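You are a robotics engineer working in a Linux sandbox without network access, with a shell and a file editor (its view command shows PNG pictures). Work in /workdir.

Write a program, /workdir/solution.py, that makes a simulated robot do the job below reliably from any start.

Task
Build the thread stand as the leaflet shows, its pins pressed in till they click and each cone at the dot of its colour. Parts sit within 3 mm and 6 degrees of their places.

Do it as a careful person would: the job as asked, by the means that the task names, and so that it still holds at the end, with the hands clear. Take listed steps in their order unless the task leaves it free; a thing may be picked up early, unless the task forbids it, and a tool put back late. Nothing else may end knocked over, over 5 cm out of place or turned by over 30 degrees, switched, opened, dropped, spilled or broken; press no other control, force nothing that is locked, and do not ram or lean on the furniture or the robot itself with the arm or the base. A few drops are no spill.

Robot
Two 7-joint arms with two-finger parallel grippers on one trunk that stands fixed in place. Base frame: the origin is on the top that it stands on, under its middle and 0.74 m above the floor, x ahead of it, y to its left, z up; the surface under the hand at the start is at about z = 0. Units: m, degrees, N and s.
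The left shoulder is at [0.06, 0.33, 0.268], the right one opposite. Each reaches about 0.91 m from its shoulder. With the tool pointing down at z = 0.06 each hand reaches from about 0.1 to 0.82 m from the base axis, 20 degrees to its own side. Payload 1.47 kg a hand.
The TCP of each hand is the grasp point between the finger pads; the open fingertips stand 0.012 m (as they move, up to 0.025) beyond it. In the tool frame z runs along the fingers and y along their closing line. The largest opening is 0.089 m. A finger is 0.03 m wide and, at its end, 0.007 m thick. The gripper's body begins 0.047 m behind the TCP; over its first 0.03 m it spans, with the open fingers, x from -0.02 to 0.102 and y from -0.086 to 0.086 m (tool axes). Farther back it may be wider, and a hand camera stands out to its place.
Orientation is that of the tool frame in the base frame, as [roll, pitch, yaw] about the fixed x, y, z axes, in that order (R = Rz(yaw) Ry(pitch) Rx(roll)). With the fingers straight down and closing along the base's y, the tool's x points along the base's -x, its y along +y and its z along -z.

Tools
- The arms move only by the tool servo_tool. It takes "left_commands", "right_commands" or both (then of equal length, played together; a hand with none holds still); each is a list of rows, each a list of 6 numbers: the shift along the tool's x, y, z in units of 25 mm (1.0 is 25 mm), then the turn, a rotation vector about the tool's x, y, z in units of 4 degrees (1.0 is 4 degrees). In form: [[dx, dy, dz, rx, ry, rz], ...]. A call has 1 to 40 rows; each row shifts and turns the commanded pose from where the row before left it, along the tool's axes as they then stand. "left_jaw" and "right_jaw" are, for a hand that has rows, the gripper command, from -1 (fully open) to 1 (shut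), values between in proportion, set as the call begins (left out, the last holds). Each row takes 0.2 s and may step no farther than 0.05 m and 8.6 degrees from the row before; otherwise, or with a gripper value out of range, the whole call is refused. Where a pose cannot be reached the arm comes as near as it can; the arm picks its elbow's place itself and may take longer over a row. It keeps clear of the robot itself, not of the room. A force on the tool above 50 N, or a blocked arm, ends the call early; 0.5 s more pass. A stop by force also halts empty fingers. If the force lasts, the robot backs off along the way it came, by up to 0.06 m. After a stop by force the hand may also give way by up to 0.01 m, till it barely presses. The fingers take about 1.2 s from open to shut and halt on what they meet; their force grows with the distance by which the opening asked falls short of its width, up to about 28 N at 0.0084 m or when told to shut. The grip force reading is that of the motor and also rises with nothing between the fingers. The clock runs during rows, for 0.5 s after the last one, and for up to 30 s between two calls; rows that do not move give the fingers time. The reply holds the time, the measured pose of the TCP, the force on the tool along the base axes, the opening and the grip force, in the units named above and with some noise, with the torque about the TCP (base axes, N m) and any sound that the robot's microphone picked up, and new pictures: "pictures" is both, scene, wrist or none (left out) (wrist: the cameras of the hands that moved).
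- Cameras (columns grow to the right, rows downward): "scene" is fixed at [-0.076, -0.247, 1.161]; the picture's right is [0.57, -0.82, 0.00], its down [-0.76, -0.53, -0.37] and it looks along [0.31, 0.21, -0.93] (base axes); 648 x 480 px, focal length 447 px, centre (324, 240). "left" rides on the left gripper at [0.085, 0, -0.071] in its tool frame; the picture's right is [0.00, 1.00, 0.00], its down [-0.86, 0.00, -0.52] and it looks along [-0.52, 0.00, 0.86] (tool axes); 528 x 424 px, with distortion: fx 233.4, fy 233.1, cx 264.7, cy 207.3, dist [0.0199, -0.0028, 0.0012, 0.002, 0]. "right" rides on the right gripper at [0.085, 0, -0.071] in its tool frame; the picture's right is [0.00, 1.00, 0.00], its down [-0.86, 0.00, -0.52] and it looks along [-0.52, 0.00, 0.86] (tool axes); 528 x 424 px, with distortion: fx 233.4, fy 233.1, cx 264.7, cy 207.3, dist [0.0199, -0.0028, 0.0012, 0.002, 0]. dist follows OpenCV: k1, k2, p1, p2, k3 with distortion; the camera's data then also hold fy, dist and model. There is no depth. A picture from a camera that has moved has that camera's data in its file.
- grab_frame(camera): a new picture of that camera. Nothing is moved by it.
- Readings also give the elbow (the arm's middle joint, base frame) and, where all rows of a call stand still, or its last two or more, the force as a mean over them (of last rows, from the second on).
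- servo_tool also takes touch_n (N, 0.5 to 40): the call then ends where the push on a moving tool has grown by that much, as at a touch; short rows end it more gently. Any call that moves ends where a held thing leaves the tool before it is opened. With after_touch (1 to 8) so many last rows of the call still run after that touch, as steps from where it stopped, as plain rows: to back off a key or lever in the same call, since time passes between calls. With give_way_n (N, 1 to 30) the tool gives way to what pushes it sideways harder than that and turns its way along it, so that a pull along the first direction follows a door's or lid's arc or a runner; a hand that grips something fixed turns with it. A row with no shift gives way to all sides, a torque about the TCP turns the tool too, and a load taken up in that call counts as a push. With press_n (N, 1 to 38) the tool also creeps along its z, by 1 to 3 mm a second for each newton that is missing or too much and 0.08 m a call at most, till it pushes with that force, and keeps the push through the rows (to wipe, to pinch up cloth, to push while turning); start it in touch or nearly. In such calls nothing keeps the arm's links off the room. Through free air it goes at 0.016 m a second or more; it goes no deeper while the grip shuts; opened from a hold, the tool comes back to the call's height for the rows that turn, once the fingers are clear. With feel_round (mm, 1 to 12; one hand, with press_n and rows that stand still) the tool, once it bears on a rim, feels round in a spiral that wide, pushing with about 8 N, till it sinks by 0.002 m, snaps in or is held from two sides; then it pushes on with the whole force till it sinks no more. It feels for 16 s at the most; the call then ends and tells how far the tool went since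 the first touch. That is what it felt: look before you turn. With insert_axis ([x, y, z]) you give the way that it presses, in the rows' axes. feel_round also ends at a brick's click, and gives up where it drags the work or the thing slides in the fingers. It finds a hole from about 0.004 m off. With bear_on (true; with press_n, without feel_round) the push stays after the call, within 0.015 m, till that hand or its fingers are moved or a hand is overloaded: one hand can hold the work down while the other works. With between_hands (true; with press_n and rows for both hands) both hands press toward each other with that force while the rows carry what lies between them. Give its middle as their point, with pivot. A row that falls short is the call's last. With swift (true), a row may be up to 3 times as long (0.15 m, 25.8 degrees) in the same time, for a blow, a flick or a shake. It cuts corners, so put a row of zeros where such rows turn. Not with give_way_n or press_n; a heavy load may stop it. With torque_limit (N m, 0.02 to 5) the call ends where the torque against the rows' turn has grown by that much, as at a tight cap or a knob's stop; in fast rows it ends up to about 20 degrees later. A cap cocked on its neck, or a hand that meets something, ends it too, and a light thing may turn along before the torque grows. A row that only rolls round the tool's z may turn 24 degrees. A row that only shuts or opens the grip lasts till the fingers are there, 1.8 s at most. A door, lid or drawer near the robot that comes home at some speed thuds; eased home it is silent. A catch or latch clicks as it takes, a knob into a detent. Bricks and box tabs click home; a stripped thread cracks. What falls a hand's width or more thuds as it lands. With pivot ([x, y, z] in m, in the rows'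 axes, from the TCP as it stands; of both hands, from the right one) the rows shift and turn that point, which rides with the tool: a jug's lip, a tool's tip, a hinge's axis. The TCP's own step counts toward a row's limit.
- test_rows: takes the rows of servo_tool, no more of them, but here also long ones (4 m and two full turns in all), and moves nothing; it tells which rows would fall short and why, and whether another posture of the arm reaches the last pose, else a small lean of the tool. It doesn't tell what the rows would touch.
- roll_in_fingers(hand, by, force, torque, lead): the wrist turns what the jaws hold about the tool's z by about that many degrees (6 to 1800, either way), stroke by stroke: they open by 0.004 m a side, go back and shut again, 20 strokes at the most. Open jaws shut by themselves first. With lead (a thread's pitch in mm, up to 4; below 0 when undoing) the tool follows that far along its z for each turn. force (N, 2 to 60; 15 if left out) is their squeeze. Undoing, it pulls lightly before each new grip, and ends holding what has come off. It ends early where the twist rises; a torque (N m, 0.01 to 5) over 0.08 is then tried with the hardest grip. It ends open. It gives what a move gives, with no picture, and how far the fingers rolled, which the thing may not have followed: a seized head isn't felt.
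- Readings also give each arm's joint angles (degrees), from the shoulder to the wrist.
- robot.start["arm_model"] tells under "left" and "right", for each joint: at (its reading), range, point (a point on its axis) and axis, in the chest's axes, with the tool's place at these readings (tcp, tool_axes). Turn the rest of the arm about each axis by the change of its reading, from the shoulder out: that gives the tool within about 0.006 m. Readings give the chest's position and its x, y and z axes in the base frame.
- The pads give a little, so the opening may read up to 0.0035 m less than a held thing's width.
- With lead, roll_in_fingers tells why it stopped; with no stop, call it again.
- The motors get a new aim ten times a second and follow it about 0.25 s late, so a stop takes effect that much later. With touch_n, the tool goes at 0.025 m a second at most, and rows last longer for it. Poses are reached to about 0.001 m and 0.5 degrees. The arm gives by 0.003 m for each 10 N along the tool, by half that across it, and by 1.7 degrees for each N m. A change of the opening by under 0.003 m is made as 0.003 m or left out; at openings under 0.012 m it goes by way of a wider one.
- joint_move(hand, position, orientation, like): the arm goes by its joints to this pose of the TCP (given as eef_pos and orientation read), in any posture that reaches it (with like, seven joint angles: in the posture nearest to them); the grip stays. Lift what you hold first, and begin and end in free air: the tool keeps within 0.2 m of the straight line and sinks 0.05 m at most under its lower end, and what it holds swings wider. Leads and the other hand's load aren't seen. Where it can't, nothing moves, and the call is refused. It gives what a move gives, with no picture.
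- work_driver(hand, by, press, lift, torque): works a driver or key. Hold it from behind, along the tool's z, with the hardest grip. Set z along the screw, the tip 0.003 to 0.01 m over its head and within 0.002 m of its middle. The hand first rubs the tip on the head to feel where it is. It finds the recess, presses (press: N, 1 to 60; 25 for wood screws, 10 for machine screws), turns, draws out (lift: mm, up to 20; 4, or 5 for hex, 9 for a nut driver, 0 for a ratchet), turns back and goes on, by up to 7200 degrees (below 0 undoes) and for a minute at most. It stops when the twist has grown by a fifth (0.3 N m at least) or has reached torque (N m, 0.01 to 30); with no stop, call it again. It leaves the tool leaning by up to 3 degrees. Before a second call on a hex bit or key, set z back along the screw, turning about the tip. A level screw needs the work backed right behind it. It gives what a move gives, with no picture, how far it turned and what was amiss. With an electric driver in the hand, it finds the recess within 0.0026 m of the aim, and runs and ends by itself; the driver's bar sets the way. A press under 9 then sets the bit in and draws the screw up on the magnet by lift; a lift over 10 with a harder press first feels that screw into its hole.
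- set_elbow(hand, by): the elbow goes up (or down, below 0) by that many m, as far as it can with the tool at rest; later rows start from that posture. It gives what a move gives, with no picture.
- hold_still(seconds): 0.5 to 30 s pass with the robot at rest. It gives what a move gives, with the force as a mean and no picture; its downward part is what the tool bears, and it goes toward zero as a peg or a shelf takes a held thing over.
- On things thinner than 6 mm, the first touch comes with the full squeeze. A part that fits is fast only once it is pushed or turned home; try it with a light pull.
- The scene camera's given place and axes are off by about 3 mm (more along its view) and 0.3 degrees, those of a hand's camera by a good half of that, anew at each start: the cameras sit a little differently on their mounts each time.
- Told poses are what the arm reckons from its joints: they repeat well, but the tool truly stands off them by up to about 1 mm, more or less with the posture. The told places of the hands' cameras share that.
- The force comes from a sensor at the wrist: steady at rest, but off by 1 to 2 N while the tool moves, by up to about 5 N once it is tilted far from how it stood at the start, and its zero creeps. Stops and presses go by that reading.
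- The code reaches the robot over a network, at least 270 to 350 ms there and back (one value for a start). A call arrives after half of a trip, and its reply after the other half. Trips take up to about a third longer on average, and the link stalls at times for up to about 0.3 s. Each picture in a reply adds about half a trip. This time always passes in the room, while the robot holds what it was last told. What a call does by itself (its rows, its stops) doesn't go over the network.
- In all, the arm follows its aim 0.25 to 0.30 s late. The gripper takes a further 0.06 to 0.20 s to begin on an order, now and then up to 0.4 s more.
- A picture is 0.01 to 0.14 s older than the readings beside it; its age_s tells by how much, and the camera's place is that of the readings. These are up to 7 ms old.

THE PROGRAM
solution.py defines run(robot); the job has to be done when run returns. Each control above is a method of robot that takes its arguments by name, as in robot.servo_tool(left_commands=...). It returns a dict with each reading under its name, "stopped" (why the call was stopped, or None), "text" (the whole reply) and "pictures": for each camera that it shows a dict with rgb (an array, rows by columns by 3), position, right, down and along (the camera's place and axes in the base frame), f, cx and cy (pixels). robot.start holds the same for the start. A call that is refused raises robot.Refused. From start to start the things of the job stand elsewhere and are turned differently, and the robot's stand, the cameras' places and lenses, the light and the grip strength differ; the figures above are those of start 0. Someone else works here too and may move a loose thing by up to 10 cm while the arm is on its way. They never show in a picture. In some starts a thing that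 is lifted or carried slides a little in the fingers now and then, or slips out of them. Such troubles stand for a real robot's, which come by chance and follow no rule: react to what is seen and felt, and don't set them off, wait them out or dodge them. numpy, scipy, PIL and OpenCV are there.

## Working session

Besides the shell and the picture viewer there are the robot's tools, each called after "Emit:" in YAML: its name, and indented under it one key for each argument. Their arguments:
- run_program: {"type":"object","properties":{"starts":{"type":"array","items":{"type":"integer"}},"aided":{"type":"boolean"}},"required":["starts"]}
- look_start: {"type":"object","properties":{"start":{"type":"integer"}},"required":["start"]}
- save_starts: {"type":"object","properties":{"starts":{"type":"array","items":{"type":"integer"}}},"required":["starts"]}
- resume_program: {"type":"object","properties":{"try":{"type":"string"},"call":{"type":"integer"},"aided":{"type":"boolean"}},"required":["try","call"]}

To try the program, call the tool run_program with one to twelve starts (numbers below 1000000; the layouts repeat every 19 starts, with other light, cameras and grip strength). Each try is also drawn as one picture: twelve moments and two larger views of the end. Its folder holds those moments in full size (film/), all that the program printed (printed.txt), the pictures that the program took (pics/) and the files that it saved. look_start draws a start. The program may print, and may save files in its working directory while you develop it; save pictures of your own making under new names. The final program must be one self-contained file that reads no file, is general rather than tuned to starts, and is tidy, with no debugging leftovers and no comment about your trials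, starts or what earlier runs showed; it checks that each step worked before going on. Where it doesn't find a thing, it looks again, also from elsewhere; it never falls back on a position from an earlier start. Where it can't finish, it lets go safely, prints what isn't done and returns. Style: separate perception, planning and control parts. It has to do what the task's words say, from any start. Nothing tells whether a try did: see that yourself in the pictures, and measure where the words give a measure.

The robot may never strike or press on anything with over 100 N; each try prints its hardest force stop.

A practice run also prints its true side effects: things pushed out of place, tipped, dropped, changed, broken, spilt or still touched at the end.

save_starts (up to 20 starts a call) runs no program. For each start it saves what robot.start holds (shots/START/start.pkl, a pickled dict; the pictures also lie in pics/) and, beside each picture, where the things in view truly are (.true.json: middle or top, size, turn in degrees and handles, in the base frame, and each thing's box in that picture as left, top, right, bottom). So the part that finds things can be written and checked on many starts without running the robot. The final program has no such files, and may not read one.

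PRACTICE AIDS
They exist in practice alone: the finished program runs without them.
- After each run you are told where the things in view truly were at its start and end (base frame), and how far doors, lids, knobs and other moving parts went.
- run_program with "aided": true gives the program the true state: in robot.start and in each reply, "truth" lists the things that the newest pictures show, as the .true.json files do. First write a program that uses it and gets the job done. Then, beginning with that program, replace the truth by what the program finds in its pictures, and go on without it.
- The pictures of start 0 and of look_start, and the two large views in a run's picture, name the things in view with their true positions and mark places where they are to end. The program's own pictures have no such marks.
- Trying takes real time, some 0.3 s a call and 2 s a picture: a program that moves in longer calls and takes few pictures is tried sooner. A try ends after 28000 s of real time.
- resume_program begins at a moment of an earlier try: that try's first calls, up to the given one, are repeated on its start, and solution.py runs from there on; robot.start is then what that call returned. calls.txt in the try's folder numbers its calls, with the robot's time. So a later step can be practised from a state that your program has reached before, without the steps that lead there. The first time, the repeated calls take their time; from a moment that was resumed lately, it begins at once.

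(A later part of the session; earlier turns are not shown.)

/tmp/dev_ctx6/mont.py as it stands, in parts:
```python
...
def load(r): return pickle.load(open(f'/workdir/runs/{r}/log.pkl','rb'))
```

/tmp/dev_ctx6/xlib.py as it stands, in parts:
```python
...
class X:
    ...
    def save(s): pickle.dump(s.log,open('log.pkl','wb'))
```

```bash
cd /workdir/dev; cat p7_job.py
```

```text
# =====================================================================================
# The job: taking parts and changing the grip on them
# =====================================================================================

TOUCH = 5  # N


class Handler:
    """Gets a part into a hand, in a grip with which it can be built in."""

    def __init__(self, crew, survey):
        self.crew, self.survey, self.scene = crew, survey, crew.scene

    def fetch(self, step):
        """Returns the arm that holds a part for the step."""
        for _ in range(8):
            arm = next((arm for arm in self.crew.arms if arm.held), None)
            if arm is None:
                self.pick_up(self.survey.find(step.kind, step.hue, self.scene.base @ step.pose().p))
            elif (arm.held.kind, arm.held.hue) != (step.kind, step.hue):
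                self.put_down(arm)
            elif arm.grip.is_final:
                return arm
            elif not self.hand_over(arm):
                self.put_down(arm)
        raise Stuck(f"no grip on the {step.kind.name} serves")

    def plan_pick(self, thing):
        """(arm, stroke) of the best way to pick a part up, or None."""
        plans, levels = [], self.scene.levels_under(thing)
        for play, final in itertools.product(PLAYS, (True, False)):
            strokes = picking_strokes(thing, levels, play, final)
            for arm in self.crew.nearest_first(thing.middle):
                plans += [(arm, stroke) for stroke in [self.crew.plan(arm, strokes, [thing])] if stroke]
                if any(stroke.cost < 4 for _, stroke in plans):
                    break
            if any(stroke.cost < (8 if final else 16) for _, stroke in plans):
                break
        return min(plans, key=lambda plan: plan[1].cost, default=None)

    def pick_up(self, things):
        """Takes the first of the parts that a hand can get at. Failing that, takes what is in the way, or shoves."""
        for thing in itertools.chain(things, self.blockers(things[0])):
            plan = self.plan_pick(thing)
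            if plan:
                return self.take(*plan, thing)
        return self.shove(things[0])

    def blockers(self, thing):
        """The loose parts without which a hand could get at a part."""
        neighbours = [other for other in self.scene.loose if other is not thing and other.rest != IN_SLOT
                      and norm(other.middle - thing.middle) < 0.1 + other.kind.half_length + thing.kind.half_length]
        neighbours.sort(key=lambda other: norm(other.middle - thing.middle))
        for count in range(1, len(neighbours) + 1):
            with self.scene.without(neighbours[:count]):
                is_free = self.plan_pick(thing)
            if is_free:
                yield from reversed(neighbours[:count])
                return

    def shove(self, thing):
        """Pushes a lying part away from what it lies against."""
        crew, scene = self.crew, self.scene
        is_long = thing.rest == "lying" or not thing.kind.is_round and thing.rest in thing.kind.rests
        with scene.without([thing]):
            strokes = [stroke for level in scene.levels_under(thing) if is_long
                       for stroke in shoving_strokes(thing, level, scene.room_at)]
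            plans = [(arm, crew.plan(arm, strokes, least=0.0005)) for arm in crew.arms]
        arm, stroke = min(plans, key=lambda plan: plan[1].cost if plan[1] else np.inf)
        if stroke is None:
            self.survey.note_missed(thing)
            raise Stuck(f"neither hand can get at the {thing.kind.name}")
        crew.begin(arm, stroke)
        planned = frame_of(thing)
        self.sight([crew.look(arm, opening=0.0)], thing)
        _, start, *path, _ = [frame_of(thing) @ planned.inv() @ pose for pose in stroke.poses]
        if arm.feel_to(start, TOUCH) < 0.003:
            self.survey.note_gone(thing)
            for pose in path:
                if arm.feel_to(pose, TOUCH) > 0.003:
                    break
        crew.rise()

    def sight(self, views, thing):
        """Fits a loose part to close views; raises if it, or anything else in view, is not where it was.

        An upright rod still fits half way when its board has been moved along the line of sight."""
        for gone in self.scene.check(views[-1], thing):
            self.survey.note_gone(gone)
        seen = self.scene.sight_loose(views, thing, 0.004, self.scene.screens(thing))
        if seen.support >= (SURE if thing.rest == IN_SLOT and not self.survey.has_missed(thing) else DOUBTFUL):
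            thing.pose = seen.pose
        elif seen.seen >= 0.2 * len(thing.kind.outline):
            self.survey.note_missed(thing)
        if self.survey.lost:
            raise Stuck(f"a {self.survey.lost[0][0].name} is not where it was")

    def take(self, arm, stroke, thing):
        """Runs a picking stroke: closes in on the part by sight, grips it, and lifts it."""
        crew, grip = self.crew, stroke.grip
        thing.pose = stroke.work @ grip.pose.inv()
        crew.begin(arm, stroke, [thing])
        views = [crew.look(arm, opening=grip.opening)]
        self.sight(views, thing)
        at = thing.pose @ grip.pose
        views.append(crew.look(arm, at.shifted(-0.055 * at.axis), step=0.02))
        self.sight(views, thing)
        stroke = pick_stroke(thing, grip)
        if not crew.can_run(arm, stroke, [thing]):
            raise Stuck(f"the {thing.kind.name} lies otherwise than it seemed from afar")
        _, at, lifted = stroke.poses
        try:
            if arm.feel_to(at, TOUCH, wait=1, pictures="wrist") > 0.003:
                raise Stuck(f"the fingers met something on their way to the {thing.kind.name}")
            seen = refit([crew.view(arm)], thing, 0.002, screens=self.scene.screens(thing))
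            if seen.support < 0.25 and seen.seen >= 12 or norm(seen.middle - thing.middle) > 0.005:
                raise Stuck(f"the {thing.kind.name} is not between the fingers")
            self.close_on(arm, thing, grip)
        except Stuck:
            if thing.rest not in (IN_BASE, DROPPED):
                self.survey.note_missed(thing)
            arm.servo(arm.aim, opening=grip.opening, wait=1)
            arm.feel_to(arm.aim.shifted(-0.06 * arm.aim.axis), 20)
            raise
        self.scene.loose.remove(thing)
        arm.move(lifted, step=0.02)

    def close_on(self, arm, thing, grip):
        if not arm.close(thing.kind, grip.hold.width):
            raise Stuck(f"the fingers did not close on the {thing.kind.name}")
        off = (thing.pose @ grip.pose).inv() @ arm.pose.p
        arm.held, arm.grip = thing, replace(grip, pose=grip.pose @ Pose(off * vec(1, 0, 1)))

    def hand_over(self, giver):
        """Passes the held part to the other hand; False if there is no way to do so."""
        crew, taker = self.crew, self.crew.other(giver)
        plans = []
        for give, take in itertools.islice(meeting_strokes(giver.hand, giver.held.kind, giver.grip), 54):
            give = crew.plan(giver, [replace(give, tool=giver.hull())], least=0.02)
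            if give:
                load = replace(giver.held, pose=give.work @ giver.grip.pose.inv())
                beside = arm_spheres(giver.hand, give.postures[1], hand_spheres(giver.opening))
                take = crew.plan(taker, [take], [load], beside)
                plans += [(give, take)] if take else []
            if len(plans) > 5:
                break
        if not plans:
            return False
        give, take = min(plans, key=lambda plan: plan[0].cost + plan[1].cost)
        crew.begin(giver, give)
        crew.begin(taker, take)
        self.take_from(giver, taker, take.grip)
        giver.release()
        giver.move(giver.aim.shifted(-0.08 * giver.aim.axis), step=0.015)
        return True

    def take_from(self, giver, taker, grip):
        crew = self.crew
        views = [crew.look(giver), crew.look(taker, opening=grip.opening)]
        thing = refit_held(views, giver.load, giver.grip_frame)
        thing = thing if thing.support >= DOUBTFUL else giver.load
        at = thing.pose @ grip.pose
        try:
            taker.move(at.shifted(-0.09 * at.axis))
            if taker.feel_to(at, TOUCH) > 0.003:
                raise Stuck(f"the fingers met something on their way to the {thing.kind.name}")
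            self.close_on(taker, thing, grip)
        except Stuck:
            taker.servo(taker.aim, opening=grip.opening, wait=1)
            taker.move(at.shifted(-0.11 * at.axis), step=0.015)
            raise

    def lay_aside(self, arm):
        if arm.held:
            self.put_down(arm)

    def put_down(self, arm):
        """Lays the held part in an open place."""
        crew, kind = self.crew, arm.held.kind
        spots = self.scene.open_spots(kind, SHOULDER[arm.hand] * vec(0, 0.7, 0) + 0.34 * EX)
        stroke = crew.plan(arm, resting_strokes(spots, kind, arm.grip), least=0.001)
        if stroke is None:
            raise Stuck(f"there is no place to put the {kind.name} down")
        crew.begin(arm, stroke)
        arm.move(stroke.work.raised(0.025), step=0.015)
        arm.feel_to(stroke.work.raised(-0.005), 3, 0.003)
        self.survey.note_dropped(arm.load)
        arm.release()
        for pose in retreat_from(arm.aim):
            arm.move(pose, step=0.015)


# =====================================================================================
# The job: building
# =====================================================================================

ATTEMPTS = 10
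HOVERS = (0.04, 0.027, 0.014)  # heights over its place at which a held part is sighted
PIN_PUSHES = (14, 26, 38)  # N, one after the other until the pin clicks
PECKS = [vec(0, 0, 0)] + [rot_z(k * 2.4) @ EX * 0.0011 * np.sqrt(k + 1) for k in range(1, 9)]


class Builder:
    """Carries out the steps one by one, and tries a step anew where it fails."""

    def __init__(self, robot):
        self.scene = Scene()
        self.crew = Crew(robot, self.scene)
        self.survey = Survey(self.crew)
        self.handler = Handler(self.crew, self.survey)

    def carry_out(self, step):
        self.crew.tried = []
        for arm in self.crew.arms:
            arm.heard_click = False
        for attempt in range(ATTEMPTS):
            try:
                if not self.scene.is_built(step.kind, step.x) and not self.has_fallen_into_place(step):
                    self.build_in(self.handler.fetch(step), step, attempt > 0)
                print(f"{step}: done")
                return
            except NotFound:
                raise
            except Stuck as trouble:
                print(f"{step}: {trouble}")
                self.recover(trouble)
        raise Stuck(f"{ATTEMPTS} attempts at the {step} have failed")

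    def recover(self, trouble):
        for _ in range(3):
            try:
                if isinstance(trouble, Slipped):
                    self.survey.note_dropped(trouble.arm.load)
                    trouble.arm.release()
                return self.crew.rise()
            except Stuck as further:
                trouble = further

    def has_fallen_into_place(self, step):
        """Whether a part that was lost over its place is in it; a pin has to have clicked."""
        scene, thing = self.scene, Thing(step.kind, step.pose(), hue=step.hue)
        middle = thing.placed(scene.base).middle
        elsewhere = [(kind, point) for kind, point in self.survey.lost
                     if kind is not step.kind or norm((point - middle)[:2]) > 0.05]
        if len(elsewhere) == len(self.survey.lost):
            return False
        scene.built.append(thing)
        try:
            if step.kind is PIN:
                arrived = any(arm.heard_click for arm in self.crew.arms)
            else:
                views = self.survey.views_across(middle)
                arrived = bool(views) and scene.sight_built(views, thing).support >= (SURE if step.is_tight else 0.42)
        finally:
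            scene.built.remove(thing)
        if arrived:
            scene.built.append(thing)
            scene.forget_unsure(step.kind)
            self.survey.lost = elsewhere
        return arrived

    def sight_base(self, views, screens):
        """The base's pose as close views show it; raises if it has to be found anew."""
        seen = self.scene.sight_base(views, screens)
        if seen.seen < 30:
            return self.scene.base
        if seen.support < DOUBTFUL:
            self.survey.lost.append((BASE, self.scene.base.p))
            raise Stuck("the base is not where it was")
        self.scene.move_fixture(BASE, seen.pose)
        return seen.pose

    def gauge(self, arm, step):
        """Feels how far a held rod has slid in the fingers, by setting it lightly on the plate beside its place."""
        stroke = self.crew.plan(arm, [stroke for y in (-0.026, 0.026) for stroke in
                                      building_strokes(self.scene.base @ Pose((0, y, 0)), step, arm.grip)])
        if stroke:
            self.crew.begin(arm, stroke)
            arm.feel_to(stroke.work.raised(-0.012), TOUCH, 0.003)
            arm.correct_grip(arm.load.pose.raised(PLATE_TOP - arm.load.pose.p[2]))
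            self.crew.rise()

    def build_in(self, arm, step, is_wary):
        crew, scene = self.crew, self.scene
        self.survey.look_for_lost()
        if is_wary and step.kind in SLOTS:
            self.gauge(arm, step)
        near = scene.at_station(step.x)
        stroke = crew.plan(arm, building_strokes(scene.base, step, arm.grip), near)
        if stroke is None:
            self.handler.put_down(arm)
            raise Stuck(f"the {arm.hand} hand cannot get to the place")
        seat = scene.base.inv() @ stroke.work @ arm.grip.pose.inv()
        crew.begin(arm, stroke, near)
        base = self.sight_base([crew.look(arm)], arm.load.solids)
        arm.move((base @ seat @ arm.grip.pose).raised(step.depth + HOVERS[0]), step=0.015, touch_n=TOUCH)
        watcher = None
        if is_wary or step.is_tight:
            watcher = crew.post_watcher(arm, base @ vec(step.x, 0, step.mouth), stroke, scene.covers(*near))
        at, offset = self.align(arm, watcher, step, seat)
        if step.kind is PIN:
            self.press_in(arm, step, at)
        else:
            self.slip_on(arm, step, at, offset)
        if step.kind is MAST:
            self.check_foot(arm, watcher)
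        thing = replace(arm.held, pose=seat.raised(-step.drop), rest="standing")
        scene.built.append(thing)
        self.verify(step, thing, self.let_go(arm))

    def let_go(self, arm):
        """Opens the hand and takes it away; returns views of the part that it leaves."""
        middle = arm.load.middle
        arm.release()
        try:
            return [self.crew.look(arm, pose, step=0.015) for pose in retreat_from(arm.aim)]
        except Stuck:
            self.crew.rise()
            return self.survey.views_across(middle) or [self.crew.look(arm)]

    def watch(self, arm, watcher, target=None):
        """Views of the held part over the base, by the own camera and by the watcher's; brings the base up to date."""
        views = [self.crew.look(arm, target, step=0.01, touch_n=TOUCH)]
        base = self.sight_base(views, arm.load.solids)
        if watcher:
            view = self.crew.look(watcher)
            views += [view] if self.scene.anchor(view, base, arm.load.solids) else []
        return views

    def align(self, arm, watcher, step, seat):
        """Sights the held part against changing backgrounds as it comes down, and brings it over its place.

        Returns the tool's pose with the part at its seat, and how far the mast's top stands aside of that."""
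        scene, sightings = self.scene, []
        for hover in HOVERS:
            views = self.watch(arm, watcher, (scene.base @ seat @ arm.grip.pose).raised(step.depth + hover))
            sightings += [(view, arm.pose) for view in views]
        seen = refit_held([view.moved(arm.pose @ then.inv()) for view, then in sightings], arm.load, arm.grip_frame)
        if seen.support >= 0.45:
            arm.correct_grip(seen.pose)
        if not arm.grip.is_final:
            raise Stuck("it has slid too far in the fingers")
        offset = vec(0, 0, 0)
        if step.kind is GUIDE:
            offset = scene.sight_top([view for view, _ in sightings], scene.at_station(0)[0], scene.base)
        at = scene.base @ seat @ arm.grip.pose
        arm.move(at.raised(step.depth + HOVERS[-1]).shifted(offset), step=0.01)
        return at, offset

    def check_foot(self, arm, watcher):
        """Raises if the held mast has gone down beside its socket, where it gets just as deep as in it."""
        views = self.watch(arm, watcher)
        seen = refit_held(views, arm.load, arm.grip_frame, self.scene.screens())
        if len(views) > 1 and seen.support >= SURE and norm((seen.pose.p - self.scene.base.p)[:2]) > 0.008:
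            arm.correct_grip(seen.pose)
            raise Stuck("it has gone down beside its socket")

    def slip_on(self, arm, step, at, offset):
        """Lowers the held part into its place, trying places close by where it does not drop in."""
        for peck in PECKS:
            mouth = at.raised(step.depth).shifted(offset + peck)
            arm.move(mouth.raised(0.007))
            if arm.feel_to(mouth.raised(-0.008), TOUCH, 0.002) < 0.002:
                break
            arm.move(arm.aim.raised(0.006))
        else:
            raise Stuck("it does not go in")
        below = at.shifted(peck / 2).raised(-0.002)
        if arm.feel_to(below, TOUCH) > 0.005 and arm.feel_to(below, 12) > 0.009:
            raise Stuck("it does not go all the way down")

    def press_in(self, arm, step, at):
        """Feels the pin into its hole and pushes until it clicks, if need be with the palm."""
        arm.heard_click = False
        arm.move(at.raised(step.depth + 0.004))
        left = arm.feel_to(at.raised(-0.002), TOUCH, 0.003) - 0.002
        if not arm.heard_click and not 0 < left < step.depth + 0.003:
            raise Stuck("the pin has missed its hole")
        if left > step.depth - 0.0055 and not arm.feel_round(4, 10):
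            raise Stuck("the pin does not go in")
        lowest = at.raised(0.061 - at.p[2] if arm.grip.lean < 10 else -0.012)
        for force in PIN_PUSHES:
            if not arm.heard_click and norm((arm.pose.p - at.p)[:2]) < 0.006:
                arm.feel_to(arm.aim.raised(lowest.p[2] - arm.aim.p[2]), force, 0.003)
        if not arm.heard_click and not arm.holds_fast():
            raise Stuck("the pin does not click")

    def verify(self, step, thing, views):
        """Raises unless the views show a part that has just been let go in its place; a pin has clicked."""
        seen = self.scene.sight_built(views, thing)
        if step.kind is not PIN and seen.seen >= 30 and seen.support < (SURE if step.is_tight else 0.22):
            self.scene.built.remove(thing)
            self.survey.note_dropped(thing.placed(self.scene.base))
            raise Stuck("it has not stayed in its place")

    def stand_back(self):
        """Lays down whatever is still held and takes both hands away from the work."""
        for arm in self.crew.arms:
            for action in (self.handler.lay_aside, self.crew.withdraw):
                try:
                    action(arm)
                except Stuck as trouble:
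                    print(f"standing back: {trouble}")
                    self.recover(trouble)


def run(robot):
    builder = Builder(robot)
    steps = None
    try:
        builder.survey.take_stock()
        steps = building_steps(builder.scene.dot_hues)
        while steps:
            builder.carry_out(steps[0])
            steps.pop(0)
        print("The thread stand is built.")
    except Stuck as trouble:
        print(f"Giving up: {trouble}. Not done: {', '.join(map(str, steps)) if steps else 'all steps'}.")
    builder.stand_back()
```

```bash
cd /workdir/dev; cat p4b_grips.py
```

```text
# =====================================================================================
# Planning: the building steps, grips and strokes
# =====================================================================================

CEILING = 0.145  # nothing but the mast and the guide on it reaches this height
STEEPEST = 62  # degrees between the tool and straight down
PLAYS = (0.018, 0.008)  # of open fingers: as a rule, and where there is little room
MEETING_POINTS = (vec(0.36, 0, 0.27), vec(0.3, 0.05, 0.36), vec(0.4, -0.05, 0.42))


@dataclass
class Step:
    """One part's place on the base: its foot's height when seated, and when it first meets what it goes on.

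    A part with a `drop` is let go that far above its seat."""
    kind: Kind
    x: float
    seat: float
    mouth: float
    hue: float = None
    drop: float = 0.0

    @property
    def depth(self):
        return self.mouth - self.seat - self.drop

    @property
    def is_tight(self):
        return self.kind in (PIN, MAST, GUIDE)

    def pose(self, turn=0.0):
        return Pose((self.x, 0, self.seat), rot_z(turn))

    def __str__(self):
        return self.kind.name + (f" {STATIONS.index(self.x) + 1}" if self.x in STATIONS else "")


def building_steps(dot_hues):
    """The leaflet's order. A pad is let go where the palm stops it, and slides down the rest of its pin."""
    return ([Step(PIN, x, 0.017, BOSS_TOP) for x in STATIONS]
            + [Step(PAD, x, 0.017, 0.114, drop=0.03) for x in STATIONS]
            + [Step(HOLDER, x, 0.029, 0.114) for x in STATIONS]
            + [Step(CONE, x, 0.025, 0.114, hue) for x, hue in zip(STATIONS, dot_hues)]
            + [Step(MAST, 0, 0.017, SOCKET_TOP), Step(GUIDE, 0, 0.201, 0.217)])


@dataclass(eq=False)
class Hold:
    """A place where the finger pads may take a part, in the part's frame; a final one serves to build it in."""
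    point: tuple
    width: float
    across: np.ndarray = None
    cost: float = 0.0
    is_final: bool = True


HOLDS = {
    PIN: [Hold((0, 0, 0.052), 0.009), Hold((0, 0, 0.075), 0.009, cost=1)]
         + [Hold((0, 0, z), 0.009, is_final=False) for z in (0.016, 0.032)],
    PAD: [Hold((0, 0, 0.004), 0.054)],
    HOLDER: [Hold((0, 0, 0.029), 0.033), Hold((0, 0, 0.02), 0.034, cost=1)],
    CONE: [Hold((0, 0, 0.082), 0.042), Hold((0, 0, 0.066), 0.046, cost=1), Hold((0, 0, 0.035), 0.052, is_final=False)],
    MAST: [Hold((0, 0, 0.158), 0.008, EX), Hold((0, 0, 0.158), 0.016, EY, 1)]
          + [Hold((0, 0, z), width, across, cost, False)
             for z, cost in ((0.1, 0), (0.05, 1)) for width, across in ((0.008, EX), (0.016, EY))],
    GUIDE: [Hold((0, 0, 0.024), 0.025, EY)]
           + [Hold((side * x, 0, 0.022), width, across, cost, False) for side in (-1, 1)
              for x, cost in ((0.045, 0), (0.09, 2)) for width, across in ((0.025, EY), (0.008, EZ))]}


@dataclass
class Grip:
    """The tool's pose in a part's frame; `play` is how much wider than the part the fingers come to it."""
    hold: Hold
    pose: Pose
    play: float

    @property
    def opening(self):
        return self.hold.width + self.play

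    @property
    def lean(self):
        """Degrees between the tool and straight down while the part is built in."""
        return angle_between(self.pose.axis, -EZ)

    @property
    def is_final(self):
        return self.hold.is_final and self.lean < 55

    @property
    def spheres(self):
        return moved_spheres(self.pose, hand_spheres(self.opening))


def grips_on(thing, level=-1.0, play=PLAYS[0]):
    """The grips that come at a thing from above and keep the fingertips off the level that it rests on."""
    up = thing.pose.R[2]
    for hold in HOLDS[thing.kind]:
        if hold.across is not None:
            closings = [hold.across, -hold.across]
        elif abs(up[2]) > 0.7:
            closings = list(rot_z(np.radians(np.arange(0, 360, 20))) @ thing.pose.R[0] * vec(1, 1, 0))
        else:
            closings = [np.cross(up, EZ), np.cross(EZ, up)]
        for closing in map(unit, closings):
            straight = -EZ if abs(closing[2]) < 0.5 else EY
            for angle in np.radians(np.arange(-180, 180, 15)):
                approach = rot_of(angle * closing) @ straight
                if angle_between(approach, -up) <= STEEPEST and abs(closing @ up) < 0.4:
                    pose = _tool_on(hold, np.column_stack([np.cross(closing, approach), closing, approach]),
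                                    up, (thing.pose @ vec(*hold.point))[2] - level)
                    if pose:
                        yield Grip(hold, pose, play)


def _tool_on(hold, axes, up, height):
    """Puts the hold in the middle of the pads, or as much nearer to their lowest corner as the level asks."""
    tip, (slant, roll, down) = fingertip(hold.width), up @ axes
    height -= max(abs(roll) - 0.03, 0) * (hold.width / 2 + 0.016)
    for aside in (0.0, 0.008):
        beyond = max(0.012, tip + (0.0015 + (0.015 - aside) * abs(slant) - height) / -down)
        if beyond < tip - 0.0015:
            return Pose(hold.point - axes @ vec(-np.sign(slant) * aside, 0, beyond), axes)
    return None


@functools.lru_cache(maxsize=None)
def final_grips(kind, hold):
    """The grips that serve to build a part in and lie well away from a hold."""
    return [grip for grip in grips_on(Thing(kind, Pose()))
            if grip.is_final and norm(vec(*grip.hold.point) - hold.point) > 0.03]


def takeovers(kind, grip):
    """The final grips, best first, with which the other hand can take a part that is held so."""
    held = grip.spheres
    finals = [other for other in final_grips(kind, grip.hold) if -0.77 < other.pose.axis @ grip.pose.axis < 0.94]
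    for other in sorted(finals, key=takeover_cost(grip)):
        if gap_between(other.spheres, held) > 0.009:
            yield other


def takeover_cost(grip):
    return lambda other: (other.hold.cost + other.lean / 12
                          + max(angle_between(other.pose.axis, grip.pose.axis) - 100, 0) / 8)


def rests_within_reach(kind, grip):
    """(rank, pose) of each way to put a part down from a grip with the tool not too flat.

    The last resort for a rod is to lean it far over on its foot."""
    closing = grip.pose.R[:, 1]
    rolls = np.arctan2(closing[0], closing[1]) * kind.is_round + vec(0, np.pi)
    ways = [(rank, rest @ Pose(R=rot_z(roll))) for rank, rest in enumerate(kind.rests.values()) for roll in rolls]
    for turn in (rot_of(angle * closing) for angle in (-1.0, 1.0) if kind in SLOTS):
        ways.append((2, Pose(vec(*turn[:2, 2] * -0.55 * kind.height, 0.006), turn)))
    for rank, pose in ways:
        tool = pose @ grip.pose
        if angle_between(tool.axis, -EZ) <= STEEPEST and abs(tool.R[2, 1]) < 0.3:
            yield rank, pose


def grip_cost(thing, grip):
    """What a grip costs, with the hand-over or the putting down that it calls for."""
    cost = grip.hold.cost + angle_between(thing.pose.R @ grip.pose.axis, -EZ) / 20
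    if grip.is_final:
        return cost + grip.lean / 15
    other = next(takeovers(thing.kind, grip), None)
    if other:
        return cost + 4 + takeover_cost(grip)(other)
    return cost + 10 + 5 * min((rank for rank, _ in rests_within_reach(thing.kind, grip)), default=3)


def pick_stroke(thing, grip, cost=0.0):
    """From high up along the tool's axis to the grip, then straight up."""
    at = thing.pose @ grip.pose
    way = max((CEILING + 0.025 - at.p[2]) / -at.axis[2], 0.085)
    lowest = (thing.pose @ thing.kind.hull[:, :3])[:, 2].min() - 0.01
    return Stroke([at.shifted(-way * at.axis), at, at.raised(max(CEILING - lowest, 0.03))],
                  hand_spheres(grip.opening), cost, grip)


def picking_strokes(thing, levels, play, final):
    """The strokes that pick a part up in a grip that is final, or in one that is not."""
    ways = [thing, thing.end_for_end()] if thing.kind is MAST and thing.rest in MAST.rests else [thing]
    return [pick_stroke(way, grip, grip_cost(way, grip) + 2 * PLAYS.index(play)) for way in ways for level in levels
            for grip in grips_on(way, level, play) if grip.is_final == final]


def shoving_strokes(thing, level, room_at):
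    """Strokes in which the shut fingers push a lying part by one end: lengthwise, then aslant towards more room."""
    half, frame, strokes = thing.kind.half_length, frame_of(thing), []
    for turn, length, veer in itertools.product((0, np.pi), (0.005, 0.06, 0.12), (-0.026, 0.026)):
        end = Pose((*frame.p[:2], level), frame.R @ rot_z(turn)) @ Pose((-half, 0, 0))
        path = [vec(-0.012, 0, 0), vec(length, 0, 0), vec(length + 0.037, veer, 0)]
        room = room_at(end @ np.linspace(path[-1], path[-1] + vec(2 * half, -veer, 0), 7) + 0.004 * EZ, level)
        cost = 8 * length + 150 * max(0.028 - room[:2].min(), 0) + 5 * (room.min() < 0.001)
        for heading, depth, edge in ((90, 0.007, 0.0125), (270, 0.007, 0.0125), (0, 0.015, 0.005), (180, 0.015, 0.005)):
            for aside in (0, np.sign(veer) * edge):
                tools = [end @ Pose(point + vec(-depth, aside, fingertip(0) + 0.002), tool_down(heading))
                         for point in path]
                strokes.append(Stroke([tools[0].raised(CEILING), *tools, tools[-1].raised(CEILING)], hand_spheres(0),
                                      cost + (aside != 0)))
    return strokes


def retreat_from(at):
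    """Back along the tool's axis, then up."""
    clear = at.shifted(-0.06 * at.axis)
    return [clear, clear.raised(max(CEILING + 0.03 - clear.p[2], 0.02))]


def put_stroke(goal, grip, rise, cost=0.0):
    """From above down to where the held part stands at `goal`, and away."""
    at = goal @ grip.pose
    return Stroke([at.raised(rise), at, *retreat_from(at)], hand_spheres(grip.opening), cost, grip)


def building_strokes(base, step, grip):
    rise = max(CEILING, step.mouth + 0.04) - step.seat - step.drop
    turns = np.radians(np.arange(0, 360, 20 if step.kind.is_round else 180))
    return [put_stroke((base @ step.pose(turn)).raised(step.drop), grip, rise) for turn in turns]


def resting_strokes(spots, kind, grip):
    """Strokes that put a held part down on one of the spots, at best the way up in which it is built in."""
    return [put_stroke(Pose(spot + 0.003 * EZ, rot_z(turn)) @ pose, grip, CEILING - spot[2], 5 * rank + 0.5 * order)
            for rank, pose in rests_within_reach(kind, grip) for order, spot in enumerate(spots)
            for turn in np.radians(np.arange(0, 360, 30))]


def meeting_strokes(giver, kind, grip):
    """Pairs of strokes, best first, in which the hands stand in a V and pass a part from one to the other."""
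    across = -np.sign(SHOULDER[giver][1]) * EY
    for other in itertools.islice(takeovers(kind, grip), 12):
        down, over = unit(grip.pose.axis + other.pose.axis), unit(grip.pose.axis - other.pose.axis)
        in_part = Pose(grip.hold.point, np.column_stack([np.cross(over, down), over, down]))
        for point, turn in itertools.product(MEETING_POINTS, np.radians([0, -35, 35])):
            part = Pose(point, rot_z(turn) @ np.column_stack([np.cross(across, -EZ), across, -EZ])) @ in_part.inv()
            give, take = part @ grip.pose, part @ other.pose
            yield (Stroke([give, give, give.shifted(-0.08 * give.axis)], None, 0.0, grip),
                   Stroke([take.shifted(-0.11 * take.axis), take], hand_spheres(other.opening), 0.0, other))


def viewing_strokes(target, distance, headings, lean, tool, cost=0.0):
    """Tool poses from which the hand's camera looks at a point."""
    turns = [tool_down(heading, lean) for heading in headings]
    return [Stroke([Pose(target - turn @ (distance * CAMERA_LOOKS + CAMERA_AT), turn)], tool, cost) for turn in turns]


def watching_strokes(target, eye, is_hidden, tool):
    """Tool poses whose camera sees a point from the side, across the line of sight from another `eye`."""
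    turns = [(tool_down(heading, lean), lean) for heading in range(0, 360, 30) for lean in (-25, 5, 28, 55)]
    strokes = []
    for side, slope, distance in itertools.product(range(0, 360, 30), (30, 42, 55), (0.26, 0.34)):
        camera = target + distance * rot_z(np.radians(side)) @ rot_y(np.radians(-slope)) @ EX
        parallax = norm(np.cross(unit(camera - target), unit(eye - target)))
        if parallax > 0.5 and not is_hidden(camera):
            for turn, lean in turns:
                sight = turn.T @ unit(target - camera)
                off_centre = angle_between(sight, CAMERA_LOOKS)
                if off_centre < 33 and sight[0] > -0.55:
                    cost = 4 * (1 - parallax) + 8 * (distance - 0.26) + off_centre / 60 + abs(lean) / 80
                    strokes.append(Stroke([Pose(camera - turn @ CAMERA_AT, turn)], tool, cost))
    return strokes


def parking_strokes(hand, tool, busy):
    """Places above the things and around the own shoulder, at best far from a `busy` point."""
    spots = [SHOULDER[hand] + vec(0.36 * np.cos(a), 0.36 * np.sin(a), 0.12) for a in np.radians(range(-80, 81, 20))]
    return [Stroke([Pose(spot, tool_down(heading))], tool, 10 * max(0.5 - norm((spot - busy)[:2]), 0))
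            for spot in spots for heading in range(0, 360, 60)]
```

```bash
cd /workdir; cat runs/024_start153/printed.txt | head -40; ls runs/024_start153/pics | wc -l; ls runs/024_start153/pics | tr '\n' ' '; echo; cat runs/024_start153/calls.txt | tail -120 | cut -c1-80 | tr '\n' '|'
```

```text
spool pin 1: done
spool pin 2: done
spool pin 3: done
spool pin 4: done
felt pad 1: done
felt pad 2: done
felt pad 3: done
felt pad 4: it has not stayed in its place
felt pad 4: neither hand can get at the felt pad
felt pad 4: neither hand can get at the felt pad
felt pad 4: neither hand can get at the felt pad
felt pad 4: neither hand can get at the felt pad
felt pad 4: neither hand can get at the felt pad
felt pad 4: neither hand can get at the felt pad
felt pad 4: neither hand can get at the felt pad
felt pad 4: neither hand can get at the felt pad
felt pad 4: neither hand can get at the felt pad
Giving up: 10 attempts at the felt pad 4 have failed. Not done: felt pad 4, cone holder 1, cone holder 2, cone holder 3, cone holder 4, cone 1, cone 2, cone 3, cone 4, mast, guide.
276
000_left.json 000_left.png 000_right.json 000_right.png 000_scene.json 000_scene.png 002_right.json 002_right.png 005_left.json 005_left.png 007_left.json 007_left.png 011_left.json 011_left.png 015_left.json 015_left.png 020_right.json 020_right.png 024_right.json 024_right.png 028_right.json 028_right.png 032_right.json 032_right.png 035_left.json 035_left.png 037_left.json 037_left.png 040_left.json 040_left.png 043_right.json 043_right.png 045_right.json 045_right.png 048_right.json 048_right.png 051_left.json 051_left.png 052_left.json 052_left.png 053_left.json 053_left.png 059_left.json 059_left.png 063_left.json 063_left.png 064_right.json 064_right.png 065_left.json 065_left.png 066_right.json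 066_right.png 067_left.json 067_left.png 069_right.json 069_right.png 076_left.json 076_left.png 077_left.json 077_left.png 081_left.json 081_left.png 082_left.json 082_left.png 083_left.json 083_left.png 088_left.json 088_left.png 092_left.json 092_left.png 093_right.json 093_right.png 095_left.json 095_left.png 096_right.json 096_right.png 097_left.json 097_left.png 098_right.json 098_right.png 105_left.json 105_left.png 106_left.json 106_left.png 110_left.json 110_left.png 111_left.json 111_left.png 112_left.json 112_left.png 117_left.json 117_left.png 121_left.json 121_left.png 122_right.json 122_right.png 123_left.json 123_left.png 124_right.json 124_right.png 125_left.json 125_left.png 126_right.json 126_right.png 133_left.json 133_left.png 134_left.json 134_left.png 137_left.json 137_left.png 138_left.json 138_left.png 139_left.json 139_left.png 146_left.json 146_left.png 151_left.json 151_left.png 152_right.json 152_right.png 153_left.json 153_left.png 154_right.json 154_right.png 155_left.json 155_left.png 156_right.json 156_right.png 163_left.json 163_left.png 164_left.json 164_left.png 166_left.json 166_left.png 167_left.json 167_left.png 168_left.json 168_left.png 173_left.json 173_left.png 175_left.json 175_left.png 176_left.json 176_left.png 177_left.json 177_left.png 184_left.json 184_left.png 185_left.json 185_left.png 187_left.json 187_left.png 188_left.json 188_left.png 189_left.json 189_left.png 194_left.json 194_left.png 196_left.json 196_left.png 197_left.json 197_left.png 198_left.json 198_left.png 205_left.json 205_left.png 206_left.json 206_left.png 208_left.json 208_left.png 209_left.json 209_left.png 210_left.json 210_left.png 215_left.json 215_left.png 217_left.json 217_left.png 218_left.json 218_left.png 219_left.json 219_left.png 226_left.json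 226_left.png 227_left.json 227_left.png 232_left.json 232_left.png 233_left.json 233_left.png 234_left.json 234_left.png 246_left.json 246_left.png 249_left.json 249_left.png 250_left.json 250_left.png 251_left.json 251_left.png 258_left.json 258_left.png 259_left.json 259_left.png 263_right.json 263_right.png 265_right.json 265_right.png 267_right.json 267_right.png 269_right.json 269_right.png 271_right.json 271_right.png 273_right.json 273_right.png 275_right.json 275_right.png 277_right.json 277_right.png 280_right.json 280_right.png 282_right.json 282_right.png 284_right.json 284_right.png 286_right.json 286_right.png 288_right.json 288_right.png 290_right.json 290_right.png 292_right.json 292_right.png 295_right.json 295_right.png 297_right.json 297_right.png 299_right.json 299_right.png 301_right.json 301_right.png 303_right.json 303_right.png 305_right.json 305_right.png 307_right.json 307_right.png 309_right.json 309_right.png 312_right.json 312_right.png 314_right.json 314_right.png 316_right.json 316_right.png 318_right.json 318_right.png 320_right.json 320_right.png 322_right.json 322_right.png 324_right.json 324_right.png 326_right.json 326_right.png 328_right.json 328_right.png 331_right.json 331_right.png 333_right.json 333_right.png 335_right.json 335_right.png 337_right.json 337_right.png 
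175 400.3 s servo_tool|176 402.7 s servo_tool|177 405.2 s servo_tool|178 408.4 s joint_move|179 410.5 s servo_tool|180 411.8 s servo_tool|181 413.1 s servo_tool|182 414.8 s servo_tool|183 416.6 s servo_tool|184 418.1 s servo_tool|185 419.2 s servo_tool|186 421.7 s servo_tool|187 425.2 s servo_tool|188 427.3 s servo_tool|189 429.2 s servo_tool|190 431.0 s servo_tool|191 434.5 s joint_move|192 436.0 s joint_move|193 437.6 s joint_move|194 439.7 s joint_move|195 441.1 s servo_tool|196 443.5 s servo_tool|197 447.1 s servo_tool|198 449.5 s servo_tool|199 452.0 s servo_tool|200 454.9 s joint_move|201 457.5 s joint_move|202 460.4 s joint_move|203 461.7 s joint_move|204 463.1 s joint_move|205 464.7 s joint_move|206 466.1 s joint_move|207 468.1 s joint_move|208 469.4 s servo_tool|209 470.6 s servo_tool|210 471.9 s servo_tool|211 473.7 s servo_tool|212 475.5 s servo_tool|213 477.1 s servo_tool|214 478.1 s servo_tool|215 480.7 s servo_tool|216 482.4 s servo_tool|217 485.6 s servo_tool|218 487.3 s servo_tool|219 489.1 s servo_tool|220 491.0 s servo_tool|221 494.3 s joint_move|222 498.1 s joint_move|223 499.4 s servo_tool|224 501.0 s joint_move|225 502.4 s servo_tool|226 504.1 s joint_move|227 505.5 s servo_tool|228 507.9 s joint_move|229 510.1 s servo_tool|230 513.2 s joint_move|231 514.5 s servo_tool|232 516.9 s joint_move|233 518.1 s servo_tool|234 519.9 s joint_move|235 521.1 s servo_tool|236 523.2 s joint_move|237 524.5 s servo_tool|238 528.3 s joint_move|239 529.5 s servo_tool|240 531.9 s joint_move|241 533.9 s servo_tool|242 535.8 s joint_move|243 537.1 s servo_tool|244 539.0 s joint_move|245 540.3 s servo_tool|246 544.4 s joint_move|247 545.6 s servo_tool|248 548.0 s joint_move|249 549.3 s servo_tool|250 551.0 s joint_move|251 552.3 s servo_tool|252 554.2 s joint_move|253 555.5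 s servo_tool|254 558.9 s joint_move|255 560.2 s servo_tool|256 562.0 s joint_move|257 563.3 s servo_tool|258 565.2 s joint_move|259 566.5 s servo_tool|260 568.6 s joint_move|261 569.9 s servo_tool|262 573.2 s joint_move|263 574.5 s servo_tool|264 576.5 s joint_move|265 577.9 s servo_tool|266 579.5 s joint_move|267 580.8 s servo_tool|268 583.0 s joint_move|269 585.0 s servo_tool|270 588.3 s joint_move|271 589.6 s servo_tool|272 591.3 s joint_move|273 592.6 s servo_tool|274 594.5 s joint_move|275 595.9 s servo_tool|276 597.5 s joint_move|277 598.8 s servo_tool|278 602.1 s joint_move|279 603.4 s servo_tool|280 605.0 s joint_move|281 606.3 s servo_tool|282 608.5 s joint_move|283 609.8 s servo_tool|284 612.1 s joint_move|285 614.1 s servo_tool|286 617.2 s joint_move|287 618.5 s servo_tool|288 620.7 s joint_move|289 622.0 s servo_tool|290 623.9 s joint_move|291 625.1 s servo_tool|292 626.8 s joint_move|293 628.1 s servo_tool|294 631.8 s joint_move|
```

```bash
cd /workdir; cat dev/mont.py | head -30; python3 - <<'E'
from PIL import Image, ImageDraw
import json
d='runs/024_start153/pics/'
names=['196_left','197_left','198_left','205_left','206_left','208_left','209_left','210_left','215_left','217_left','218_left','219_left']
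W,H=528,424
im=Image.new('RGB',(W*4,H*3))
for i,n in enumerate(names):
    p=Image.open(d+n+'.png').convert('RGB'); ImageDraw.Draw(p).text((5,5),n,fill=(255,255,0))
    im.paste(p,((i%4)*W,(i//4)*H))
    j=json.load(open(d+n+'.json')); print(n,[round(x,3) for x in j['position']])
im.save('view/a.png')
E
sed -n 190,222p runs/024_start153/calls.txt
```

```text
import pickle,cv2,numpy as np,sys
def mont(ims,cols,path='/workdir/view/a.png'):
    h=max(i.shape[0] for i in ims); w=max(i.shape[1] for i in ims)
    ims=[cv2.copyMakeBorder(i,0,h-i.shape[0],0,w-i.shape[1],0) for i in ims]
    while len(ims)%cols: ims.append(np.zeros_like(ims[0]))
    cv2.imwrite(path,np.vstack([np.hstack(ims[i:i+cols]) for i in range(0,len(ims),cols)]))
def lab(im,t):
    im=np.ascontiguousarray(im); cv2.putText(im,str(t),(3,14),0,0.5,(0,255,255),1); return im
def crop(p,c=(264,190),r=(120,110),sc=2):
    return cv2.resize(p['rgb'][c[1]-r[1]:c[1]+r[1],c[0]-r[0]:c[0]+r[0],::-1],None,fx=sc,fy=sc,interpolation=cv2.INTER_CUBIC)[::-1,::-1]
def load(r): return pickle.load(open(f'/workdir/runs/{r}/log.pkl','rb'))
196_left [0.177, -0.044, 0.248]
197_left [0.177, -0.044, 0.234]
198_left [0.177, -0.044, 0.222]
205_left [0.184, -0.046, 0.211]
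206_left [0.184, -0.047, 0.253]
208_left [0.279, 0.203, 0.241]
209_left [0.279, 0.204, 0.16]
210_left [0.279, 0.204, 0.105]
215_left [0.272, -0.105, 0.249]
217_left [0.273, -0.105, 0.249]
218_left [0.273, -0.104, 0.236]
219_left [0.273, -0.105, 0.223]
190 431.0 s servo_tool
191 434.5 s joint_move
192 436.0 s joint_move
193 437.6 s joint_move
194 439.7 s joint_move
195 441.1 s servo_tool
196 443.5 s servo_tool
197 447.1 s servo_tool
198 449.5 s servo_tool
199 452.0 s servo_tool
200 454.9 s joint_move
201 457.5 s joint_move
202 460.4 s joint_move
203 461.7 s joint_move
204 463.1 s joint_move
205 464.7 s joint_move
206 466.1 s joint_move
207 468.1 s joint_move
208 469.4 s servo_tool
209 470.6 s servo_tool
210 471.9 s servo_tool
211 473.7 s servo_tool
212 475.5 s servo_tool
213 477.1 s servo_tool
214 478.1 s servo_tool
215 480.7 s servo_tool
216 482.4 s servo_tool
217 485.6 s servo_tool
218 487.3 s servo_tool
219 489.1 s servo_tool
220 491.0 s servo_tool
221 494.3 s joint_move
222 498.1 s joint_move
```

View /workdir/view/a.png

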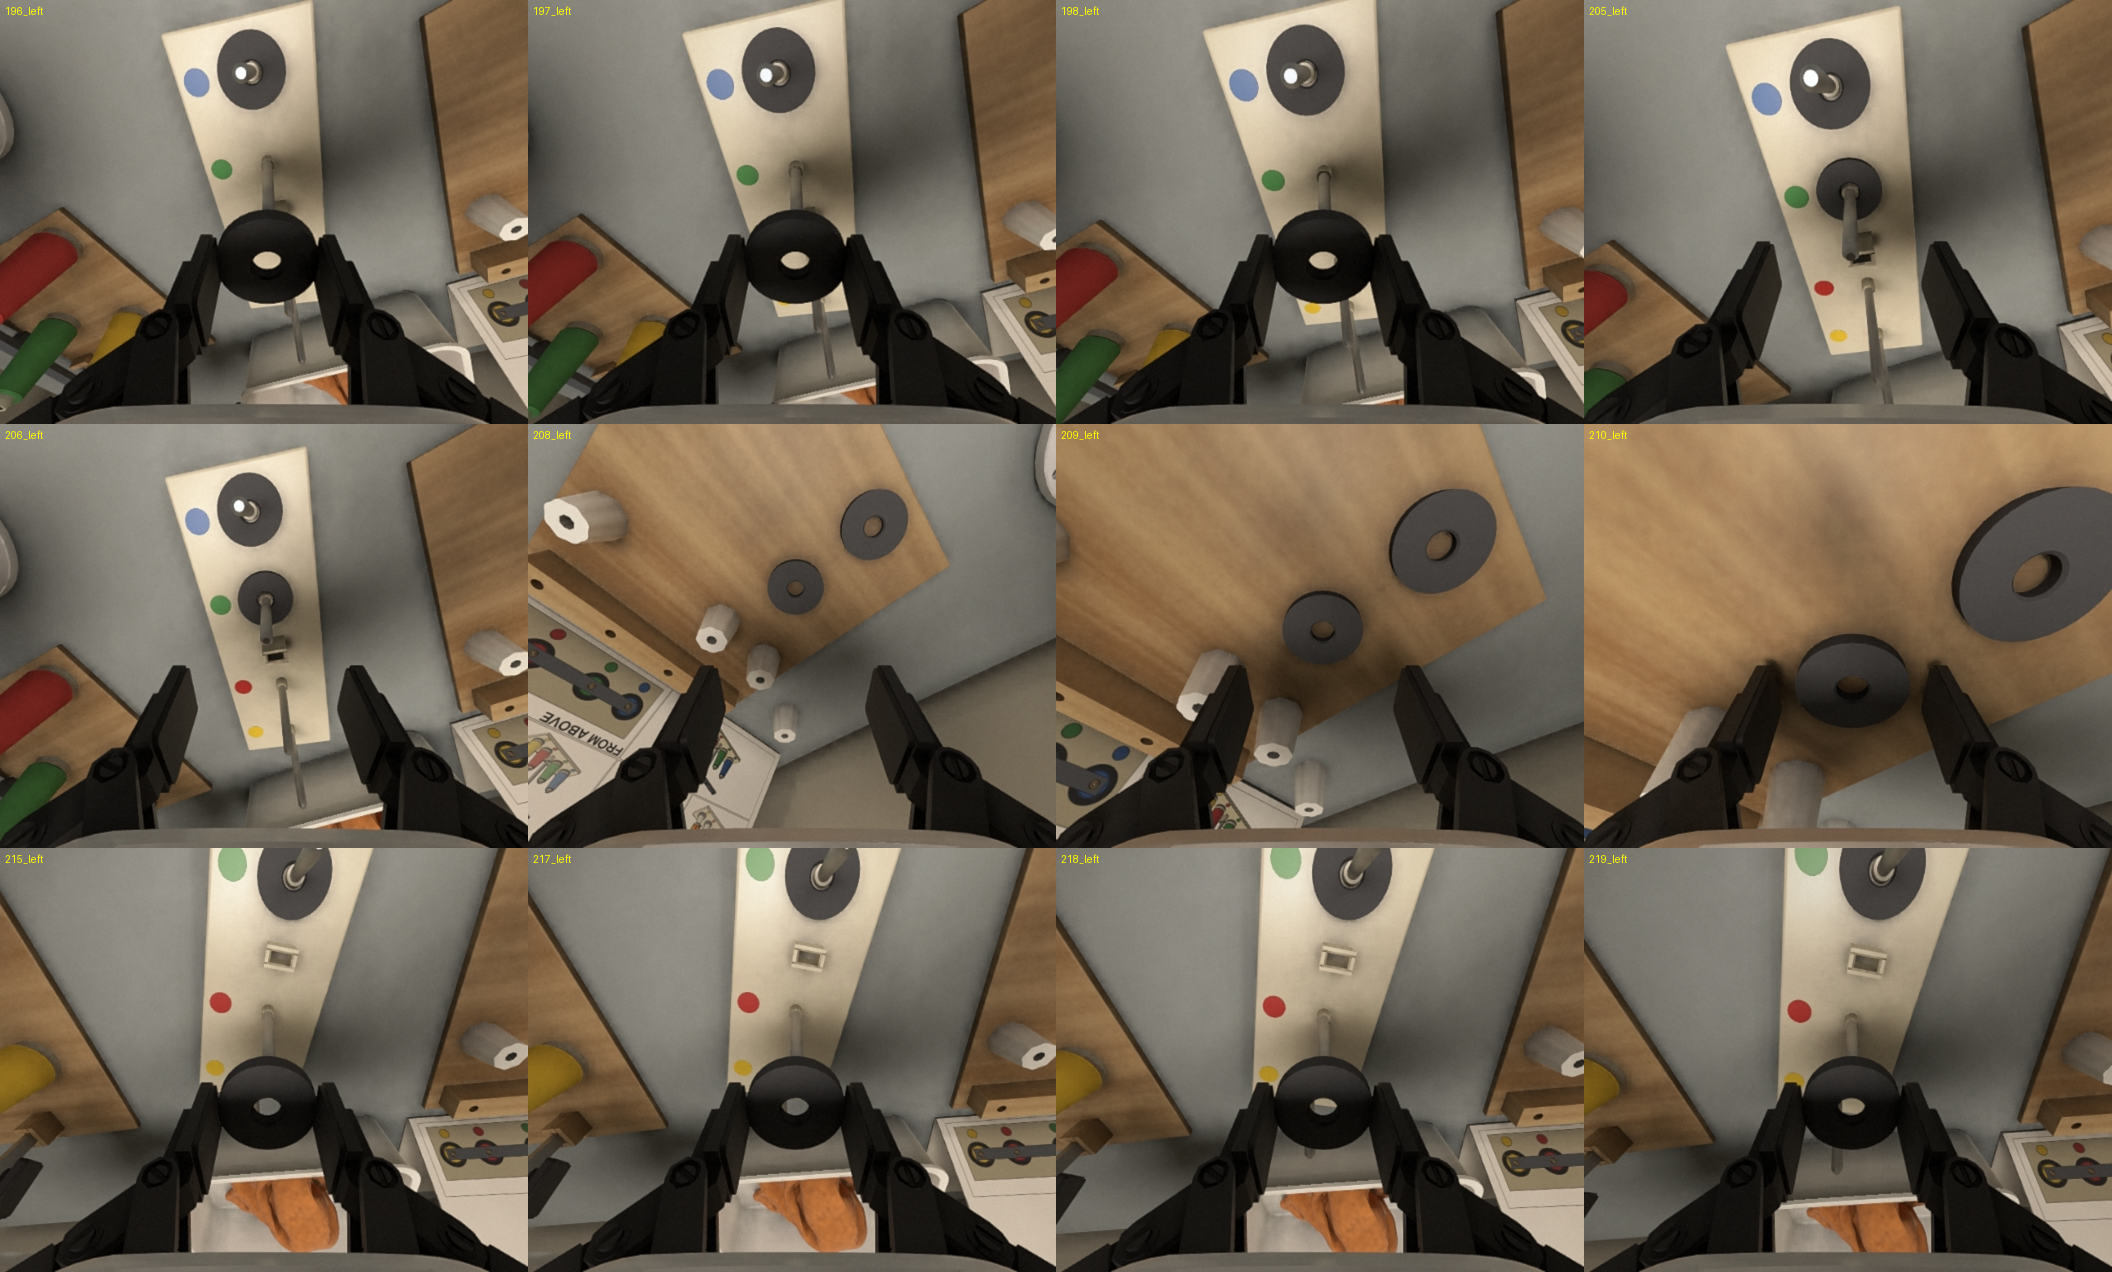

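```bash
cd /workdir; cat > dev/pics.py <<'E'
import sys, json
from PIL import Image, ImageDraw
d='/workdir/runs/'+sys.argv[1]+'/pics/'
import glob,os
lo,hi=int(sys.argv[2]),int(sys.argv[3])
names=[os.path.basename(f)[:-4] for f in sorted(glob.glob(d+'*.png')) if lo<=int(os.path.basename(f)[:3])<=hi]
cols=int(sys.argv[4]) if len(sys.argv)>4 else 4
sc=float(sys.argv[5]) if len(sys.argv)>5 else 0.75
W,H=int(528*sc),int(424*sc)
im=Image.new('RGB',(W*cols,H*((len(names)+cols-1)//cols)))
for i,n in enumerate(names):
    p=Image.open(d+n+'.png').convert('RGB').resize((W,H)); ImageDraw.Draw(p).text((5,5),n,fill=(255,255,0))
    im.paste(p,((i%cols)*W,(i//cols)*H))
    j=json.load(open(d+n+'.json')); print(n,[round(x,3) for x in j['position']],end='; ')
im.save('/workdir/view/a.png')
E
python3 dev/pics.py 024_start153 226 265
```

```text
226_left [0.278, -0.104, 0.21]; 227_left [0.277, -0.104, 0.251]; 232_left [0.216, 0.348, 0.241]; 233_left [0.216, 0.347, 0.159]; 234_left [0.216, 0.348, 0.104]; 246_left [0.362, -0.185, 0.249]; 249_left [0.361, -0.184, 0.248]; 250_left [0.361, -0.184, 0.235]; 251_left [0.361, -0.185, 0.222]; 258_left [0.365, -0.179, 0.21]; 259_left [0.365, -0.179, 0.252]; 263_right [0.406, -0.056, 0.32]; 265_right [0.468, -0.188, 0.321]; 
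```

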